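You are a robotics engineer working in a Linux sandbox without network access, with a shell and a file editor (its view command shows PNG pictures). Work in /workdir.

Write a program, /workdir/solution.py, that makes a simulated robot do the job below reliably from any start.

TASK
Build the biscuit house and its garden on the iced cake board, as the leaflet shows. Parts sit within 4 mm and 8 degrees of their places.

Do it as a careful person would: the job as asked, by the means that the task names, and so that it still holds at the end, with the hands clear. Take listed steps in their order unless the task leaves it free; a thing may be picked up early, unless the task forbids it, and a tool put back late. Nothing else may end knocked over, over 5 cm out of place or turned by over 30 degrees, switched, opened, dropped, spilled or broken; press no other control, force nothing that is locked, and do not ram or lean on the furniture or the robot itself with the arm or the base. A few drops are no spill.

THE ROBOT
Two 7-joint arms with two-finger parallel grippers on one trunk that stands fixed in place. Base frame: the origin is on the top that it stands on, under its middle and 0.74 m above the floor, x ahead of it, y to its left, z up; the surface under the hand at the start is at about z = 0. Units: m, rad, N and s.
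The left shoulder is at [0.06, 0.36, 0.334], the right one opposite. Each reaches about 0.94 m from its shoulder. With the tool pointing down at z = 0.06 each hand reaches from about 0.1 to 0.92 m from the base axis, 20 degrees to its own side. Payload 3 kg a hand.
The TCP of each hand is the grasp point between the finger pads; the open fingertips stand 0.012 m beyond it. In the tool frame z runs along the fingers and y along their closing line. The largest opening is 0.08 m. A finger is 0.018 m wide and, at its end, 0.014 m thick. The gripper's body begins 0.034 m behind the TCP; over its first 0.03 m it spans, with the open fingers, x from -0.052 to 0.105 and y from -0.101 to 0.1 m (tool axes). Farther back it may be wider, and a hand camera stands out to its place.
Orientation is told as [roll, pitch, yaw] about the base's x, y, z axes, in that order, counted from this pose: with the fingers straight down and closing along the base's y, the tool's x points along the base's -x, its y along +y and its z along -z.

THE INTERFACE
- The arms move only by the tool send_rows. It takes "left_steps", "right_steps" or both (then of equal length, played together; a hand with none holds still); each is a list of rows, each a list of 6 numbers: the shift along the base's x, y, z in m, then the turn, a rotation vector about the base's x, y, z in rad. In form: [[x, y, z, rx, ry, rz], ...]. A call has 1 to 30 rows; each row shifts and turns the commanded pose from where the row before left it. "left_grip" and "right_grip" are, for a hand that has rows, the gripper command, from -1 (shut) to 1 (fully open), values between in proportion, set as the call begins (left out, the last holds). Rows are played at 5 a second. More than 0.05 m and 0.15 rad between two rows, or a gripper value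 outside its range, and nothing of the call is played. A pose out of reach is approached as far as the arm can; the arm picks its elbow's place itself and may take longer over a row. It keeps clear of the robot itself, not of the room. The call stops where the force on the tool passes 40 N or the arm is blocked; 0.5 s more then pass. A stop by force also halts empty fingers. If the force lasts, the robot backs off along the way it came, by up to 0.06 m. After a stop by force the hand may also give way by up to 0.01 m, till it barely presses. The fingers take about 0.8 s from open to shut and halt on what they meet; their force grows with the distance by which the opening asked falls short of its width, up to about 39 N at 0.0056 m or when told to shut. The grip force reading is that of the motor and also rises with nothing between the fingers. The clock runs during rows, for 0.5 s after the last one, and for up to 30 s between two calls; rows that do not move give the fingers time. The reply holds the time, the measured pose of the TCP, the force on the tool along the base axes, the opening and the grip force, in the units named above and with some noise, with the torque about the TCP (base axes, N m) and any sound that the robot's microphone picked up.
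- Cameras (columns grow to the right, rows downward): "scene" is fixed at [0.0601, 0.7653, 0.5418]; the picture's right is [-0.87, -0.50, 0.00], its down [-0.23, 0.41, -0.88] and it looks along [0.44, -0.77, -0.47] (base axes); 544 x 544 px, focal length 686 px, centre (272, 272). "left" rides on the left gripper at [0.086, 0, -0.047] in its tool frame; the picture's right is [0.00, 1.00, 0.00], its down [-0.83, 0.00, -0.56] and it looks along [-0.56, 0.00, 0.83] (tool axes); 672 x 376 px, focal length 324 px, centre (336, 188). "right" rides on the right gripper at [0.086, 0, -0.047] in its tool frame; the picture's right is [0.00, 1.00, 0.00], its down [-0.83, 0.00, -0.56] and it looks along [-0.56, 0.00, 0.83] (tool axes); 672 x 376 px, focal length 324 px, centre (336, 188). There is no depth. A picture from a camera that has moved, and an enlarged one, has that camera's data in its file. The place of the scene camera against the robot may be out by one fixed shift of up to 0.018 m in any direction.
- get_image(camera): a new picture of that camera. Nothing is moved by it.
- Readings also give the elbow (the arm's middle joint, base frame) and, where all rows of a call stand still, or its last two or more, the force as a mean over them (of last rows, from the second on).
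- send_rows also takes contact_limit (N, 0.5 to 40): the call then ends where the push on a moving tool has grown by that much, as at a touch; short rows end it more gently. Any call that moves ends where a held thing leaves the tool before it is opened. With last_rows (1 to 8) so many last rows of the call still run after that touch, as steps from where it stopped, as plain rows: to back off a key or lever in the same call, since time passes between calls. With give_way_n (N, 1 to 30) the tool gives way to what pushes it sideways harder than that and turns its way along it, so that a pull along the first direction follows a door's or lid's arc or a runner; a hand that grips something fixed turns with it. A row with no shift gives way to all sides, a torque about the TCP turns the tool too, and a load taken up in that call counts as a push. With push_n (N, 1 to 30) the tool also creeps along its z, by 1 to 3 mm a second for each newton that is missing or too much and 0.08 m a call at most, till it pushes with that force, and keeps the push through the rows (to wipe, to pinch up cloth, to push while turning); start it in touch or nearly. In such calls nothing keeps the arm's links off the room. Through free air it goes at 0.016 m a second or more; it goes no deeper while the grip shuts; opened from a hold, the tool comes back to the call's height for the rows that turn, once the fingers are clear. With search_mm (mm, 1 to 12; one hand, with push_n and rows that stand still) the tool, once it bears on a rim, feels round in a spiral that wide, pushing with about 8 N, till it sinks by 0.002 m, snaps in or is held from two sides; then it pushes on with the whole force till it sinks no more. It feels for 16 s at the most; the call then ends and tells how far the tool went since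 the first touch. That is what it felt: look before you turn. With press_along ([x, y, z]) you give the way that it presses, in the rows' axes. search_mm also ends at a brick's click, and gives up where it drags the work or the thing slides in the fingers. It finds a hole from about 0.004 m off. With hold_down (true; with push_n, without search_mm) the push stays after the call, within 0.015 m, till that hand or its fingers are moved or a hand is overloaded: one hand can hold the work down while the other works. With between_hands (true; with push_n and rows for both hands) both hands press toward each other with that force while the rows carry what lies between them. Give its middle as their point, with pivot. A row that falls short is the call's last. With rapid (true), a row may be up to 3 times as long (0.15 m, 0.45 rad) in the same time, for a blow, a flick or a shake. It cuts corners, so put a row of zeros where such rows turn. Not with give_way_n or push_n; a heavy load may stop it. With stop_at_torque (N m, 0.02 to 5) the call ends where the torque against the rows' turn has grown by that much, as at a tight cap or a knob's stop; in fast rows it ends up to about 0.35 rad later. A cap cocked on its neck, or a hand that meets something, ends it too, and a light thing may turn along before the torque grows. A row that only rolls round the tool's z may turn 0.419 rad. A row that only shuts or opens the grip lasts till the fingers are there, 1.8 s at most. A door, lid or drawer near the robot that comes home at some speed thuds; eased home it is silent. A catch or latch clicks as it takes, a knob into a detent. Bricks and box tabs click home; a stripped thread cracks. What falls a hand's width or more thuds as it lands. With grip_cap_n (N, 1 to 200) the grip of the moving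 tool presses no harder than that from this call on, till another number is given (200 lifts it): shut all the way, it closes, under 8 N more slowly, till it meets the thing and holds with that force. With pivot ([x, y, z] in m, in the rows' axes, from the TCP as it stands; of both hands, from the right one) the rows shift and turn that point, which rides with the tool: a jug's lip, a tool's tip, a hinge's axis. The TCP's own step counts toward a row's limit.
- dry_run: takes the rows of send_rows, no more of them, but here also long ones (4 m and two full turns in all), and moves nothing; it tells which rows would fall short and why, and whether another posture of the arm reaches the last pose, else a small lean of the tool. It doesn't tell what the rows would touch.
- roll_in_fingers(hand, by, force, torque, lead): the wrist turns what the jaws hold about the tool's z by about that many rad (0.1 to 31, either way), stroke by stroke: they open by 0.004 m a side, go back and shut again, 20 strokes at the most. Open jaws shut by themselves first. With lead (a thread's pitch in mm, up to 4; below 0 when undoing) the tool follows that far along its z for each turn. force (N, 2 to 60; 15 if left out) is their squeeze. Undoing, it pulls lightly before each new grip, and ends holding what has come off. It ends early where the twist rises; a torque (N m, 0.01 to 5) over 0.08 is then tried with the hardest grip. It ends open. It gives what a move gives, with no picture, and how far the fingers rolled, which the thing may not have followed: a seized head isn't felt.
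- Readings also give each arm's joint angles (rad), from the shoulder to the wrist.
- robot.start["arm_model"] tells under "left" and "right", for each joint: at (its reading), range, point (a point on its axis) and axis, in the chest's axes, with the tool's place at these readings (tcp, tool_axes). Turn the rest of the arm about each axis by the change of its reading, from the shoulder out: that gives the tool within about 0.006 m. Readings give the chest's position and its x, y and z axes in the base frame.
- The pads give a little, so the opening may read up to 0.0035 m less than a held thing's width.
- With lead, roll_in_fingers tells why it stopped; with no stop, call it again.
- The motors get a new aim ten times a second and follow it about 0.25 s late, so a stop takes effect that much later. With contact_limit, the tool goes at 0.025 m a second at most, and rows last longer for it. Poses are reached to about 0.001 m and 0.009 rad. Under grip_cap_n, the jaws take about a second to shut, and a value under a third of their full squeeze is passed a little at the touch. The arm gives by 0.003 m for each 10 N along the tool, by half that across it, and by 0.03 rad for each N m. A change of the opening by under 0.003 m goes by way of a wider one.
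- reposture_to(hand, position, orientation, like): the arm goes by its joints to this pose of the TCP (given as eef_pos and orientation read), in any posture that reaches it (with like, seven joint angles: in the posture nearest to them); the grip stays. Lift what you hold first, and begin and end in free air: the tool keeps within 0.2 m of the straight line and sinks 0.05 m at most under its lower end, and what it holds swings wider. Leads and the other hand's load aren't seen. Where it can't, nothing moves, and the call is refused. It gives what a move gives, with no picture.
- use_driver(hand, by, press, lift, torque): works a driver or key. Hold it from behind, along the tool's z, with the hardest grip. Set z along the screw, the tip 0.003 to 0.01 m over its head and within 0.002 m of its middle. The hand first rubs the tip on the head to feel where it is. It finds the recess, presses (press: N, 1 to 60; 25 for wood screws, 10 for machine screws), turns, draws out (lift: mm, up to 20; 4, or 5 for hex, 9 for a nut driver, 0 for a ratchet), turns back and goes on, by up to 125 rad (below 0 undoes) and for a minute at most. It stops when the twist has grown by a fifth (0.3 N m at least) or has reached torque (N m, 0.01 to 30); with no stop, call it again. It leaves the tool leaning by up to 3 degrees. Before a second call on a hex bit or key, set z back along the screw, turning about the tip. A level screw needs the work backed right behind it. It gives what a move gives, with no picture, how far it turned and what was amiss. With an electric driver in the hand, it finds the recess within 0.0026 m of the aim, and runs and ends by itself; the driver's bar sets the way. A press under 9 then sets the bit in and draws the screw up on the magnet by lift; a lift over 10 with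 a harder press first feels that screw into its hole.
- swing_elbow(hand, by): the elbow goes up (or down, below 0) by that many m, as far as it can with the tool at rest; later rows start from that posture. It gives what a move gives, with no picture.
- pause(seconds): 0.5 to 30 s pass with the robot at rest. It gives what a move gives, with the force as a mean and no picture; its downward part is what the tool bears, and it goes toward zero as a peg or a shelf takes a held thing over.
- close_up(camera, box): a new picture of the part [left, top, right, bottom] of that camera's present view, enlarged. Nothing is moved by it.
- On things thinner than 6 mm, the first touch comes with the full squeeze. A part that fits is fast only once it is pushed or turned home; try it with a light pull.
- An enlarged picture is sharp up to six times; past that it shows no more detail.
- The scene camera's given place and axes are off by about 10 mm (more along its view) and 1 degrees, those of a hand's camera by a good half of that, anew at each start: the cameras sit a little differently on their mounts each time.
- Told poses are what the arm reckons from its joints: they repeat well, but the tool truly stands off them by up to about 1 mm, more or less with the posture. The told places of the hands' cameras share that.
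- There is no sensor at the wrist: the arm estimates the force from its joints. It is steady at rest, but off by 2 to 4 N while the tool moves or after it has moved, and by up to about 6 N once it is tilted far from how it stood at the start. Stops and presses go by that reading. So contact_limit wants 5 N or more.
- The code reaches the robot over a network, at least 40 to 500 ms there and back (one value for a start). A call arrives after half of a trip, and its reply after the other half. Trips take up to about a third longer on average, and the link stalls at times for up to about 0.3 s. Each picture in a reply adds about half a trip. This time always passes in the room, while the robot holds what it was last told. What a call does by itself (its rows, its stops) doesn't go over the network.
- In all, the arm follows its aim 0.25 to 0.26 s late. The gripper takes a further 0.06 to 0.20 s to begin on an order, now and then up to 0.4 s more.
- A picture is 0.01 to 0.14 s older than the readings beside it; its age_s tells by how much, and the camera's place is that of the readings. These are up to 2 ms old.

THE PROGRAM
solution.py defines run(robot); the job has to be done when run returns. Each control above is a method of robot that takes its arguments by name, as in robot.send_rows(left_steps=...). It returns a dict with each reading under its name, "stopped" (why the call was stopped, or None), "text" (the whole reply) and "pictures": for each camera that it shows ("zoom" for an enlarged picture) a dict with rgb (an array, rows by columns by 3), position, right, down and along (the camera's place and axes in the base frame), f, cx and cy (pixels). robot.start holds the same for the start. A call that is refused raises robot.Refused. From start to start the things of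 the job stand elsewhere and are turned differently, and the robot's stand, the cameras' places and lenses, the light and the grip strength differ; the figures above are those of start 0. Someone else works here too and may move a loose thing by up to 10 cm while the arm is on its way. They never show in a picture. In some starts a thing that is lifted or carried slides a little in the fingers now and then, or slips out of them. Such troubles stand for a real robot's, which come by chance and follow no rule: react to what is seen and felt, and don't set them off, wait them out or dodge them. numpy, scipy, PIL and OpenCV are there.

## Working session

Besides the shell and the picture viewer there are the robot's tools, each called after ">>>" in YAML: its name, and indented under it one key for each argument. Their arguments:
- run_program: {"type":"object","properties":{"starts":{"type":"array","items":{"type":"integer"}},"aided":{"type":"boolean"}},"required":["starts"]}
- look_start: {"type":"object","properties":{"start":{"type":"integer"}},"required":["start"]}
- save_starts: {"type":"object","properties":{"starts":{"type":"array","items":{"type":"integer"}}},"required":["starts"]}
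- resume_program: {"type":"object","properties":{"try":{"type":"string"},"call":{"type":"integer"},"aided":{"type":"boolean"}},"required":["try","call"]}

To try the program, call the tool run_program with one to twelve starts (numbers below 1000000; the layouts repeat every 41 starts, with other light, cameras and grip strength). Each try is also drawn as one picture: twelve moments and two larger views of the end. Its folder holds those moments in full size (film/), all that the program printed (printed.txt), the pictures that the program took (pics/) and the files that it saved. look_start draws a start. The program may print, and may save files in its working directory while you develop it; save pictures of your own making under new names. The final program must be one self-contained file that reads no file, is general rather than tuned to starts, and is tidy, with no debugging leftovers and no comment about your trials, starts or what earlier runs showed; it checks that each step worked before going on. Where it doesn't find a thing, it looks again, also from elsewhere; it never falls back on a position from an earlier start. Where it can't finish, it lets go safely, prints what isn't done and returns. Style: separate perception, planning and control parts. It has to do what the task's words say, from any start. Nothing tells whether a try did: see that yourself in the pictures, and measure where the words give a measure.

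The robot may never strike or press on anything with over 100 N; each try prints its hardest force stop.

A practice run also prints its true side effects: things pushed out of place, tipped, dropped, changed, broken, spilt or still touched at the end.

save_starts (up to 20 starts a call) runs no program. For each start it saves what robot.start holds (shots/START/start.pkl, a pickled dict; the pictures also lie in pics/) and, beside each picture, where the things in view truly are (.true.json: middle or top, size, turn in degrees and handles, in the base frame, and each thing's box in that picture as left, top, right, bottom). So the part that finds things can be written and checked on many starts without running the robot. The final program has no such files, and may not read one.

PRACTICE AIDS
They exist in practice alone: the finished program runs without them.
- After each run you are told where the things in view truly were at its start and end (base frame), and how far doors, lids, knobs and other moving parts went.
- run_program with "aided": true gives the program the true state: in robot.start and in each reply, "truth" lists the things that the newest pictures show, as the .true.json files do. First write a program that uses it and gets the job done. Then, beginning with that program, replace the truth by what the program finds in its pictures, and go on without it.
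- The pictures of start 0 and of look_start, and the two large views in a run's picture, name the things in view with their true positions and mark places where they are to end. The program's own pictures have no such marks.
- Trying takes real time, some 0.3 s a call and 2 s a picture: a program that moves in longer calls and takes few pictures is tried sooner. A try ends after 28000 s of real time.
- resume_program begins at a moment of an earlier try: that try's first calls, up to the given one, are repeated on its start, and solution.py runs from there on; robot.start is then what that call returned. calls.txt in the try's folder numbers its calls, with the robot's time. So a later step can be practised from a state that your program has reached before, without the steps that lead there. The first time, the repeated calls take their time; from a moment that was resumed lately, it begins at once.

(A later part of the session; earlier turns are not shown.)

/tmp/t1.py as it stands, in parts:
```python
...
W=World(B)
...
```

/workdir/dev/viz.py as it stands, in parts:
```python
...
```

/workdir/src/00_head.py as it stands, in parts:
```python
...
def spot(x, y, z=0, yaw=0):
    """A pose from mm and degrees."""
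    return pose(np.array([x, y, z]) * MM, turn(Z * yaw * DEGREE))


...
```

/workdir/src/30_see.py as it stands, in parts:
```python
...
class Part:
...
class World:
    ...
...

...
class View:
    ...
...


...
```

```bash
    """What is known of the board, the parts and the room."""

    def __init__(self, board):
        self.board = board
        self.parts = []
        self.fixtures = apply(board, ICING)
        self.supports = Boxes(SUPPORTS, board)
        self.furniture = [Boxes(FURNITURE, board), Boxes(LEAFLET_ZONE, board @ LEAFLET_STAND)]
        self.area = Boxes(WORK_AREA, board)

    def cloud(self, without=None):
        """Points on all the small things."""
        return np.vstack([self.fixtures] + [apply(p.pose, p.kind.skin) for p in self.parts if p is not without])

    def room(self, points):
        """How far points are from the furniture."""
        return np.min([boxes.distance(points) for boxes in self.furniture], 0)

    def floor(self, points):
        """The height of the board, the tray or the table under points."""
        flat = apply(inverse(self.board), points)[..., None, :2]
        over = (np.abs(flat - self.supports.middle[:, :2]) <= self.supports.half[:, :2]).all(-1)
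        tops = self.supports.limits[:, 2, 1]
        return self.board[2, 3] + np.where(over, tops, tops.min()).max(-1)

    def missing(self, kind):
        return sum(k is kind for k, _ in PLACES) - sum(part.kind is kind for part in self.parts)


class View:
    """One picture of a hand camera. robot_balls stand for what the robot itself hides in it."""

    def __init__(self, picture, lens, robot_balls):
        axes = np.column_stack([picture["right"], picture["down"], picture["along"]])
        self.told = pose(picture["position"], turn(turn_vector(axes)))
        self.focal, self.centre = picture["f"], np.array([picture["cx"], picture["cy"]]) - 0.5
        self.rgb = cv2.GaussianBlur(np.asarray(picture["rgb"], np.float32), (0, 0), 0.7)
        self.size = np.array(self.rgb.shape[1::-1])
        self.lens, self.robot_balls = lens, robot_balls
        self.correction = np.eye(4)
        self.tints = {}

    @property
    def frame(self):
        return self.correction @ self.told @ self.lens.mount

    @property
    def eye(self):
        return self.frame[:3, 3]

    def project(self, points):
        """The pixels of points, and the size of a pixel at each."""
        local = apply(inverse(self.frame), points)
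        scale = np.maximum(local[..., 2], MM) / self.focal
        return local[..., :2] / scale[..., None] + self.centre, scale

    def rays(self, pixels):
        return balls((pixels - self.centre) / self.focal, 1) @ self.frame[:3, :3].T

    def read(self, image, points):
        """The values of an image at a two-dimensional array of points; 0 outside it."""
        pixels = np.clip(self.project(points)[0], -9, 9999).astype(np.float32)
        return cv2.remap(image, pixels, None, cv2.INTER_LINEAR)

    def tint(self, colour):
        """How well each pixel has this colour, from 0 to 1."""
        if colour not in self.tints:
            hue, saturation, value = cv2.split(cv2.cvtColor(self.rgb * np.float32(self.lens.gains), cv2.COLOR_RGB2HSV))
            hues, saturations = TINTS[colour]
            self.tints[colour] = np.float32(np.interp((hue + 180) % 360 - 180, hues, (0, 1, 1, 0))
                                            * np.interp(saturation, saturations, (0, 1, 1, 0))
                                            * np.interp(saturation * value, (4, 9), (0, 1)))
        return self.tints[colour]

    def shows(self, points, cloud):
        """Which points are in the picture and not behind the robot or the cloud."""
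        pixels = self.project(points)[0]
        inside = ((pixels > 5) & (pixels < self.size - 6)).all(1)
        return inside & ~hidden(self.eye, points, np.vstack([self.robot_balls, balls(cloud, 0.7 * GRAIN)]))

    def covered(self, blockers):
        """The pixels on which balls appear."""
        pixels, scale = self.project(blockers[:, :3])
        radii = blockers[:, 3] / scale
        near = (scale * self.focal > blockers[:, 3]) & (np.abs(pixels - self.centre).max(1) < self.size[0] * 6)
        mask = np.zeros(self.rgb.shape[:2], np.uint8)
        for u, v, r in np.unique(np.round(np.c_[pixels, radii][near]).astype(int), axis=0).tolist():
            cv2.circle(mask, (u, v), r, 1, -1)
        return mask > 0


def hidden(eye, points, blockers):
    """Which points have one of the balls between them and the eye."""
    rays, others, radii = points - eye, blockers[:, :3] - eye, blockers[:, 3]
    axis, spans = rays.mean(0), length(others)
    near = angle(others, axis) < angle(rays, axis).max() + np.arcsin(np.minimum(1, radii / spans))
    near &= spans < length(rays).max()
    along = unit(rays) @ others[near].T
    passed = along > np.sqrt(np.maximum(spans[near] ** 2 - radii[near] ** 2, 0))
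    return (passed & (along < length(rays)[:, None] - MM)).any(1)


# ---- Fitting a known shape to the edges in pictures -----------------------------------

@dataclass
class Fit:
    pose: np.ndarray
    support: float  # the share of the visible outline that lies on an edge of the right colour
    count: int  # the number of points that do
    roughness: float  # their mean distance from it, with the others counted as far off
    doubt: float  # how far a corner may be off

    @property
    def good(self):
        return self.support > 0.6 and self.count >= 12


def slack(shifts_mm, turns_degrees, axes=np.eye(3)):
    """How far a pose may be off along and about some axes, as a matrix that scales six unit errors."""
    return np.kron(np.eye(2), axes) * np.r_[np.ones(3) * shifts_mm * MM, np.ones(3) * turns_degrees * DEGREE]


def trace(view, colour, points, outward, reach):
    """Seek the border of a colour across an outline.

    Gives how far out it lies at each point, whether it was found, and whether it could have been:
    against a background of the same colour it cannot.
    """
    scale = view.project(points)[1]
    half = int(min(2 * reach / np.median(scale), 160)) + 12
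    steps = np.arange(-half, half + 1) / 2
    line = points[:, None] + (scale[:, None] * steps)[..., None] * outward[:, None]
    sideways = (unit(np.cross(outward, points - view.eye)) * scale[:, None])[:, None]
    rgb, tint = (np.mean([view.read(image, line + k * sideways) for k in (-1, 0, 1)], 0)
                 for image in (view.rgb, view.tint(colour)))
    slope = length(gaussian_filter1d(rgb, 1.2, axis=1, order=1))
    within = np.roll(maximum_filter1d(tint, 5, axis=1), 4, 1)
    beyond = np.roll(minimum_filter1d(tint, 5, axis=1), -5, 1)
    contrast = np.clip(within - beyond, 0, 1)
    peak = (slope >= np.roll(slope, 1, 1)) & (slope > np.roll(slope, -1, 1)) & (np.abs(steps) < steps[-1] - 4)
    score = peak * (contrast > 0.3) * (slope > 0.8) * contrast * np.sqrt(slope) / (1 + (steps / steps[-1]) ** 2)
    row, best = np.arange(len(points)), score.argmax(1)
    before, top, after = (slope[row, best + k] for k in (-1, 0, 1))
    offsets = (steps[best] + 0.25 * (before - after) / np.minimum(before - 2 * top + after, -1e-6)) * scale
    return offsets, score[row, best] > 0, beyond[:, half] < 0.5


def borders(view, shape, colour, frame, reach, cloud):
    """The visible outline of a shape: points, outward directions, and what trace finds there."""
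    points, outward = shape.outline(apply(inverse(frame), view.eye))
    points, outward = apply(frame, points), outward @ frame[:3, :3].T
    seen = view.shows(points, cloud)
    if not seen.any():
        return points[seen], outward[seen], np.zeros(0), seen[seen], seen[seen]
    return (points[seen], outward[seen]) + trace(view, colour, points[seen], outward[seen], reach)


def fit_outline(shape, colour, guess, leeway, views, cloud, reaches=(5, 3, 2, 1.2, 1.2), start=None):
    """Move a shape from its guessed pose, within a leeway made by slack, onto its edges in the views."""
    stiffness = np.linalg.inv(leeway @ leeway.T)
    frame = guess if start is None else start
    for reach in np.array(reaches) * MM:
        points, outward, offsets, found, telling = map(
            np.concatenate, zip(*(borders(view, shape, colour, frame, reach, cloud) for view in views)))
        middle = apply(frame, shape.middle)
        rates = np.c_[outward, np.cross(points - middle, outward)]
        drift = np.r_[middle - apply(guess, shape.middle), difference(guess, frame)[3:]]
        step = np.zeros(6)
        for width in (2, 1, 0.6, 0.4, 0.3, 0.3):
            weighted = rates.T * found / (1 + ((rates @ step - offsets) / (width * reach)) ** 2) / MM ** 2
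            spread = np.linalg.inv(weighted @ rates + stiffness)
            step = spread @ (weighted @ offsets - stiffness @ drift)
        frame = shifted(about(middle, step[3:]) @ frame, step[:3])
    misses = np.where(found, np.minimum(np.abs(rates @ step - offsets), reach), reach)
    on_edge = misses < reach
    counted = on_edge | telling
    levers = np.cross((apply(frame, shape.vertices) - middle)[:, None], np.eye(3))
    corners = np.concatenate([np.broadcast_to(np.eye(3), levers.shape), levers], 2)
    doubt = np.sqrt(np.einsum("nij,jk,nik->n", corners, spread, corners).max())
    return Fit(frame, on_edge.sum() / max(counted.sum(), 1), int(on_edge.sum()),
               misses[counted].mean() if counted.any() else reach, doubt)


# ---- The board and the cameras --------------------------------------------------------

def match_board(view, height, yaws):
    """The board's rough pose, from a likeness of it slid over the picture as laid flat, and how alike they are."""
    cell, half = 2.5 * MM, 84
    ray = view.rays(view.centre[None])[0]
    ahead = view.eye + ray * (height - view.eye[2]) / ray[2]
    ground = ahead + np.insert(np.mgrid[-200:200, -200:200].transpose(1, 2, 0) * cell, 2, 0, 2)
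    valid = view.read(np.float32(~view.covered(view.robot_balls)), ground)
    flat = np.log(view.read(view.rgb.min(2), ground) + 10)

    def detail(image, weight):
        fine, coarse = (cv2.GaussianBlur(image * weight, (0, 0), s) / (cv2.GaussianBlur(weight, (0, 0), s) + 1e-3)
                        for s in (1.2, 8))
        return np.clip(fine - coarse, -0.4, 0.4) * weight

    flat, matches = detail(flat, np.float32(valid > 0.99)), []
    sheet = np.array([(-116, -156, 0), (116, -156, 0), (116, 156, 0), (-116, 156, 0)]) * MM
    for yaw in yaws:
        axes = turn(Z * yaw)
        likeness = np.zeros((2 * half + 1,) * 2, np.float32)
        for polygon, shade in [(sheet, 1)] + [(strip, -0.3) for strip in MARKS.strips]:
            cv2.fillConvexPoly(likeness, np.int32(((polygon @ axes.T)[:, 1::-1] / cell + half) * 16), shade, shift=4)
        scores = cv2.matchTemplate(flat, detail(likeness, np.ones_like(likeness)), cv2.TM_CCORR)
        row, column = np.unravel_index(scores.argmax(), scores.shape)
        matches.append((scores.max(), pose(ground[row + half, column + half], axes)))
    return max(matches, key=lambda match: match[0])[1]


def see_board(view, yaws):
    """Fit the board in one view; also sets the camera's colour gains from its white icing."""
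    rough = match_board(view, -SUPPORTS[-1][2][1] * MM, yaws)
    sheet = apply(rough, np.insert(np.mgrid[-0.1:0.1:20j, -0.14:0.14:20j].reshape(2, -1).T, 2, 0, 1))
    sheet = sheet[view.shows(sheet, np.zeros((0, 3)))]
    if len(sheet) > 50:
        white = np.median(view.read(view.rgb, sheet[None])[0], 0)
        view.lens.gains = white.mean() / white
    return fit_outline(MARKS, "mark", rough, slack(8, (1, 1, 4)), [view], apply(rough, ICING), (7, 5, 3, 2, 1.2, 1.2))


def calibrate(sightings):
    """From (view, board pose in that view) pairs, set the mounts of the cameras and give the board's pose."""
    lenses = list({id(view.lens): view.lens for view, _ in sightings}.values())
    lines = []
    for view, board in sightings:
        points, outward, offsets, found, _ = borders(view, MARKS, "mark", board, 1.2 * MM, apply(board, ICING))
        normals = unit(outward + unit(view.eye - points) * (offsets / length(view.eye - points))[:, None])
        lines.append((view, apply(inverse(board), points[found]), normals[found] @ view.frame[:3, :3]))
    first = sightings[0][1]
    level = pose((*first[:2, 3], -SUPPORTS[-1][2][1] * MM), turn(Z * np.arctan2(first[1, 0], first[0, 0])))
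    scales = np.r_[0.05, 0.05, 0.003, 0.1, np.tile([0.004] * 3 + [0.01] * 3, len(lenses)),
                   np.tile([0.0003] * 3 + [0.0007] * 3, len(lines))]

    def misses(numbers):
        values = numbers * scales
        changes = [pose(six[:3], turn(six[3:])) for six in values[4:].reshape(-1, 6)]
        for lens, mount in zip(lenses, changes):
            lens.mount = mount
        board = level @ pose(values[:3], turn(Z * values[3]))
        gaps = np.concatenate([(apply(inverse(view.frame @ sag) @ board, points) * normals).sum(1)
                               for (view, points, normals), sag in zip(lines, changes[len(lenses):])]) / (0.3 * MM)
        return np.r_[gaps / (1 + gaps ** 2) ** 0.25, numbers], board

    return misses(least_squares(lambda numbers: misses(numbers)[0], np.zeros(len(scales)), method="lm", ftol=1e-5).x)[1]


def align(view, world):
    """Take the arm's own small error out of a view, by the marks on the board that it shows."""
    fit = fit_outline(MARKS, "mark", world.board, slack(0.8, 0.08), [view], world.cloud(), (2, 1.2, 0.8))
    if fit.count >= 8:
        view.correction = world.board @ inverse(fit.pose) @ view.correction


# ---- Finding parts --------------------------------------------------------------------

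class Evidence:
    """Scores poses of a kind by whether they fall on its colour, where nothing known accounts for that."""

    def __init__(self, kind, views, cloud):
        self.kind, self.views, self.fresh, self.gaps, self.excused = kind, views, [], [], []
        self.probes = (kind.probes - kind.solid.middle) * (1 - MM / kind.solid.half)
        for view in views:
            known = view.covered(np.vstack([view.robot_balls, balls(cloud, 0.7 * GRAIN)]))
            own = np.uint8(view.tint(kind.colour) > 0.5)
            fresh = cv2.morphologyEx(own * ~known, cv2.MORPH_OPEN, np.ones((3, 3), np.uint8))
            others = np.max([view.tint(colour) for colour in TINTS if colour != "mark"], 0) > 0.5
            self.fresh.append(np.argwhere(fresh)[:, ::-1])
            self.gaps.append(cv2.distanceTransform(1 - fresh, cv2.DIST_L2, 3).clip(0, 999))
            self.excused.append(np.float32(np.where(known, 0, np.where(others, -0.3, -1))))

    def score(self, middles, axes, blur):
        """Summed over the views: 1 if all of the part is on fresh colour, down to -1 if blur away from it."""
        points = middles[:, None] + self.probes @ axes.transpose(0, 2, 1)
        total = np.zeros(len(middles))
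        for view, gaps, excused in zip(self.views, self.gaps, self.excused):
            pixels, scale = view.project(points)
            inside = ((pixels >= 0) & (pixels <= view.size - 1)).all(2)
            column, row = np.int32(pixels[inside] + 0.5).T
            marks = np.zeros(inside.shape)
            marks[inside] = np.maximum(1 - 2 * gaps[row, column] * scale[inside] / blur, excused[row, column])
            total += marks.mean(1)
        return total

    def climb(self, middles, axes, leeway, allowed=lambda middles, axes: True):
        """Improve many guesses side by side by ever smaller random steps; gives poses, the best first."""
        for size, blur, keep in zip(np.geomspace(1, 0.1, 24), np.geomspace(14, 3, 24), np.geomspace(48, 5, 24)):
            best = np.argsort(-self.score(middles, axes, blur * MM))[:int(keep)]
            steps = RANDOM.normal(size=(len(best), 14, 6)) * (RANDOM.random((len(best), 14, 6)) < 0.6) @ leeway.T * size
            steps[:, 0] = 0
            middles = (middles[best, None] + steps[..., :3]).reshape(-1, 3)
            axes = turn(steps[..., 3:].reshape(-1, 3)) @ np.repeat(axes[best], 14, 0)
            scores = np.where(allowed(middles, axes), self.score(middles, axes, blur * MM), -99).reshape(-1, 14)
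            winners = (np.arange(len(best)) * 14 + scores.argmax(1))[np.argsort(-scores.max(1))]
            middles, axes = middles[winners], axes[winners]
        return [pose(middle - turned @ self.kind.solid.middle, turned) for middle, turned in zip(middles, axes)]


def resting_axes(kind, rests, yaws):
    return Rotation.from_euler("xyz", np.c_[np.array(kind.rests)[rests], yaws], degrees=True).as_matrix()


def search(kind, views, world):
    """Find one more part of a kind anywhere in the views; gives a Fit or None."""
    cloud, corners = world.cloud(), kind.solid.vertices - kind.solid.middle
    evidence = Evidence(kind, views, cloud)

    def allowed(middles, axes):
        points = middles[:, None] + evidence.probes[:12] @ axes.transpose(0, 2, 1)
        above = (points[..., 2] - world.floor(points)).min(1) > -3 * MM
        return above & (world.area.distance(middles) < 0) & (world.room(middles) > 0)

    guesses = []
    for view, pixels in zip(views, evidence.fresh):
        count = min(2500, 3 * len(pixels))
        if count:
            axes = resting_axes(kind, RANDOM.integers(len(kind.rests), size=count), RANDOM.uniform(0, 360, count))
            rays = view.rays(RANDOM.choice(np.unique(pixels // 3, axis=0) * 3 + 1, count))
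            arms = (axes @ RANDOM.choice(evidence.probes, count)[..., None])[..., 0]
            heights = arms[:, 2] - (axes[:, 2] @ corners.T).min(1)
            middles = np.tile(world.board[:3, 3], (count, 1))
            for _ in range(2):
                spans = (world.floor(middles) + heights - view.eye[2]) / np.minimum(rays[:, 2], -0.01)
                middles = view.eye + spans[:, None] * rays - arms
            keep = allowed(middles, axes)
            guesses += zip(middles[keep], axes[keep])
    if not guesses:
        return None
    found = evidence.climb(*map(np.array, zip(*guesses)), slack((9, 9, 3), (6, 6, 14)), allowed)
    fits = [fit_outline(kind.solid, kind.colour, frame, slack(5, 10), views, cloud) for frame in found[:3]]
    solids = cKDTree(cloud)
    fits = [fit for fit in fits if fit.good
            and evidence.score(kind.middle(fit.pose)[None], fit.pose[None, :3, :3], 4 * MM)[0] > 0.9
            and np.mean(solids.query(apply(fit.pose, kind.probes))[0] < 2.5 * MM) < 0.5]
    return max(fits, key=lambda fit: fit.count * fit.support, default=None)


def track(kind, guess, leeway, views, cloud):
    """Fit a part that should be near a guessed pose, also if it has slid or tipped somewhat."""
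    fit = fit_outline(kind.solid, kind.colour, guess, leeway, views, cloud)
    if fit.support > 0.85:
        return fit
    steps = RANDOM.normal(size=(600, 6)) @ leeway.T * 1.5
    found = Evidence(kind, views, cloud).climb(kind.middle(guess) + steps[:, :3], turn(steps[:, 3:]) @ guess[:3, :3], leeway)
    other = fit_outline(kind.solid, kind.colour, guess, leeway, views, cloud, start=found[0])
    return other if other.count * other.support > 1.1 * fit.count * fit.support else fit


def fit_lie(kind, guess, views, cloud):
    """Tell which way up a round part lies, by trying every way."""
    rests, yaws = np.array([(0, 0)] + list(itertools.product(range(1, len(kind.rests)), range(0, 360, 60)))).T
    starts = [pose(kind.middle(guess) - axes @ kind.solid.middle, axes) for axes in resting_axes(kind, rests, yaws)]
    fits = [fit_outline(kind.solid, kind.colour, start, slack(5, 40), views, cloud, (4, 3, 2, 1.5, 1.2, 1.2))
            for start in starts]
    return min(fits, key=lambda fit: fit.roughness)


E
cat > build.py <<'E'
"""python build.py [dev|final]: joins src/ into solution.py (and lib.py for offline tests)."""
import glob,sys
code=''.join(open(f).read() for f in sorted(glob.glob('/workdir/src/[0-8]*.py'))).rstrip()+'\n'
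open('/workdir/dev/lib.py','w').write(code)
if len(sys.argv)>1:
    if sys.argv[1]!='final': code+='\n\n'+open('/workdir/dev/logger.py').read()+''.join('\n'+open(f).read() for f in sys.argv[2:])
    open('/workdir/solution.py','w').write(code)
E
python build.py
cat > dev/viz.py <<'E'
import numpy as np, cv2, sys
sys.path.insert(0,'/workdir'); sys.path.insert(0,'/workdir/dev')
from lib import *
from mont import mont
def draw(view, items, cloud=np.zeros((0,3)), k=2, reach=1.2e-3):
    im=cv2.resize(np.clip(view.rgb*1.25,0,255).astype('u1'),None,fx=k,fy=k,interpolation=cv2.INTER_CUBIC)
    for it in items:
        shape,colour,frame=it[:3]
        p,o,d,f,t=borders(view,shape,colour,frame,reach,it[3] if len(it)>3 else cloud)
        if not len(p): continue
        for u,ff,dd,tt in zip((view.project(p)[0]+.5)*k-.5,f,d,t):
            c=(0,255,255) if ff and abs(dd)<reach else (255,0,255) if tt else (0,0,255)
            cv2.circle(im,tuple(int(round(x)) for x in u),1,c,-1)
    return im
def show(ims,out='/tmp/a.png',cols=2,scale=1.0): mont(ims,out,cols,True,scale)
def fmt(T): return '%s %s'%((T[:3,3]*1e3).round(1),Rotation.from_matrix(T[:3,:3]).as_euler('xyz',degrees=True).round(1))
def ff(f): return 'None' if f is None else '%s sup %.2f n %d rough %.2f doubt %.2f'%(fmt(f.pose),f.support,f.count,f.roughness*1e3,f.doubt*1e3)
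E
cat > /tmp/t1.py <<'E'
import sys,pickle,time; sys.path.insert(0,'/workdir/dev')
from viz import *
L={'left':Lens(),'right':Lens()}
def load(n):
    p=pickle.load(open(f'/workdir/runs/{n}.pkl','rb')); h=p['cam']; r=p['read']
    B=[]
    for hh in HANDS:
        T=pose(r[hh+'_eef_pos'],Rotation.from_euler('xyz',r[hh+'_orientation']).as_matrix()@TOOL_DOWN)
        B.append(balls(apply(T,Boxes(fingers(r[hh+'_gripper_width'])).skin()),0.7*GRAIN))
    return View(p,L[h],np.vstack(B))
S=[]
for k in range(7):
    v=load(f'007_start0/cal{k}');t=time.time();f=see_board(v,np.arange(0,360,4)*DEGREE if k<2 else [0]);print(ff(f),time.time()-t,v.lens.gains);S.append((v,f.pose))
t=time.time();B=calibrate(S[:6]);print(fmt(B),fmt(L['left'].mount),time.time()-t)
W=World(B)
V=[s[0] for s in S]+[load('007_start0/'+n) for n in ('rack0','rack1','near')]
for kind in (GABLE,ROOF,WALL,TALL_TREE,SHORT_TREE,FENCE,CHIMNEY,DOOR,ORANGE,PURPLE,YELLOW):
    while W.missing(kind):
        t=time.time();f=search(kind,V,W);print(kind.name,ff(f),round(time.time()-t,1))
        if f is None: break
        W.parts.append(Part(kind,f.pose))
show([draw(v,[(MARKS,'mark',B,W.cloud())]+[(p.kind.solid,p.kind.colour,p.pose,W.cloud(p)) for p in W.parts]) for v in (V[0],V[7],V[8],V[9])],scale=0.75)
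E
python /tmp/t1.py
```

```text
[353.4  -5.7  22.8] [-0.1  0.4 -0.1] sup 0.93 n 315 rough 0.29 doubt 1.29 0.2866032123565674 [0.96665233 0.9879719  1.0489577 ]
[353.9  -5.7  21.7] [ 0.2  0.5 -0.1] sup 0.94 n 272 rough 0.23 doubt 1.00 0.24961233139038086 [0.9657514 0.9896063 1.0481805]
[353.8  -4.3  21.7] [ 0.4  0.2 -0. ] sup 0.98 n 298 rough 0.22 doubt 1.27 0.09298920631408691 [0.9661114 0.9886253 1.0488589]
[354.6  -3.2  21.5] [ 0.4 -0.2 -0.1] sup 0.99 n 319 rough 0.17 doubt 0.61 0.08537459373474121 [0.9643292 0.9902034 1.0491902]
[354.   -2.6  22.2] [ 0.5  0.1 -0.1] sup 0.92 n 311 rough 0.28 doubt 0.82 0.08020949363708496 [0.9684141 0.9870673 1.0479087]
[354.9  -6.7  22. ] [-0.1  0.5 -0.1] sup 0.98 n 288 rough 0.25 doubt 1.04 0.079986572265625 [0.9668527 0.9879646 1.0487303]
[356.4  -6.8  22.2] [-0.4  0.4 -0.2] sup 0.94 n 308 rough 0.28 doubt 0.94 0.08328843116760254 [0.9664493  0.99156326 1.0451769 ]
[355.5  -4.8  22.5] [0.  0.  0.1] [ 1.5 -0.9  0.2] [-0.6 -0.1 -0.3] 0.174208402633667
gable None 1.9
roof None 1.1
wall None 1.2
tall tree half [ 473.6 -241.     9. ] [-2.9  2.  91.1] sup 0.72 n 402 rough 0.67 doubt 0.68 1.0
tall tree half [ 419.6 -240.6   11.3] [-5.3  3.4 93.8] sup 0.61 n 300 rough 0.73 doubt 0.96 1.0
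short tree half None 0.6
fence [479.5 265.6   7.7] [ 3.4  3.5 73.1] sup 0.64 n 207 rough 0.71 doubt 1.05 1.3
fence [430.9 264.4   9.7] [  -2.    -7.9 -102.7] sup 0.61 n 189 rough 0.76 doubt 1.08 1.2
chimney None 0.8
door [ 305.3 -237.8    8.4] [ -0.4  11.4 -92.3] sup 0.61 n 207 rough 0.72 doubt 1.42 0.8
orange gumdrop None 0.5
purple gumdrop None 0.5
yellow gumdrop [ 194.9 -138.    -0.4] [  1.3   3.2 123. ] sup 0.83 n 170 rough 0.59 doubt 1.59 0.8
```

```bash
cd /workdir && sed -i '/^for kind in (GABLE/,$d' /tmp/t1.py && cp /tmp/t1.py /tmp/t0.py && cat >> /tmp/t1.py <<'E'
for kind,xs,ys in ((WALL,(240,286),(285,)),(ROOF,(332,378),(285,)),(GABLE,(424,470),(285,)),(FENCE,(360,),(-240,-345)),(SHORT_TREE,(415,),(-240,-345)),(TALL_TREE,(470,),(-240,-345)),(DOOR,(305,),(-240,))):
    for x in xs:
        for y in ys: W.parts.append(Part(kind,spot(x,y,10,90)))
for p in W.parts:
    f=fit_outline(p.kind.solid,p.kind.colour,p.pose,slack(5,10),V[:8],W.cloud(p));print(p.kind.name,ff(f))
def tints(v):
    o=np.zeros(v.rgb.shape)
    for c,col in dict(biscuit=(255,160,0),chocolate=(0,0,255),red=(255,0,0),green=(0,255,0),yellow=(255,255,0),purple=(255,0,255),orange=(0,90,200)).items(): o+=v.tint(c)[...,None]*col
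    return cv2.resize(o.clip(0,255).astype('u1'),None,fx=2,fy=2)
ims=[]
for v in (V[0],V[7],V[8]): ims+=[draw(v,[(MARKS,'mark',B,W.cloud())]+[(p.kind.solid,p.kind.colour,p.pose,W.cloud(p)) for p in W.parts]),tints(v)]
show(ims,scale=0.75)
E
python /tmp/t1.py | tail -13
```

```text
wall [239.2 284.   10.6] [ 2.   0.4 90.1] sup 0.71 n 321 rough 0.75 doubt 1.02
wall [285.3 282.8   9. ] [ 0.9  1.4 90.3] sup 0.75 n 439 rough 0.65 doubt 1.11
roof [330.1 281.5  16.2] [ 2.8  5.6 89.8] sup 0.63 n 258 rough 0.73 doubt 4.32
roof [379.6 288.3  20.2] [-2.  -2.7 90.2] sup 0.61 n 236 rough 0.70 doubt 1.94
gable [424.6 286.3  10.3] [-0.4 -0.3 90. ] sup 0.79 n 351 rough 0.54 doubt 0.61
gable [472.4 287.1  10.6] [-2.2 -1.2 89.3] sup 0.70 n 358 rough 0.67 doubt 0.61
fence [ 360.7 -240.1    8.8] [ 0.7 -0.1 90. ] sup 0.77 n 272 rough 0.57 doubt 0.93
fence [ 359.9 -342.5   10.4] [ 2.  -2.6 89.2] sup 0.96 n 24 rough 0.28 doubt 9.32
short tree half [ 419.9 -241.    10.9] [-5.5  3.9 93.7] sup 0.71 n 313 rough 0.66 doubt 0.76
short tree half [ 416.  -343.6    9.5] [-0.9 -0.6 90.5] sup 0.82 n 23 rough 0.37 doubt 8.96
tall tree half [ 473.6 -241.2    8.9] [-2.9  2.1 91.1] sup 0.71 n 399 rough 0.67 doubt 0.69
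tall tree half [ 472.9 -341.5   11.6] [-4.5 -0.5 96.2] sup 0.66 n 55 rough 0.64 doubt 3.46
door [ 304.9 -240.3    9.3] [ 0.7  0.3 86.1] sup 0.69 n 180 rough 0.68 doubt 1.40
```

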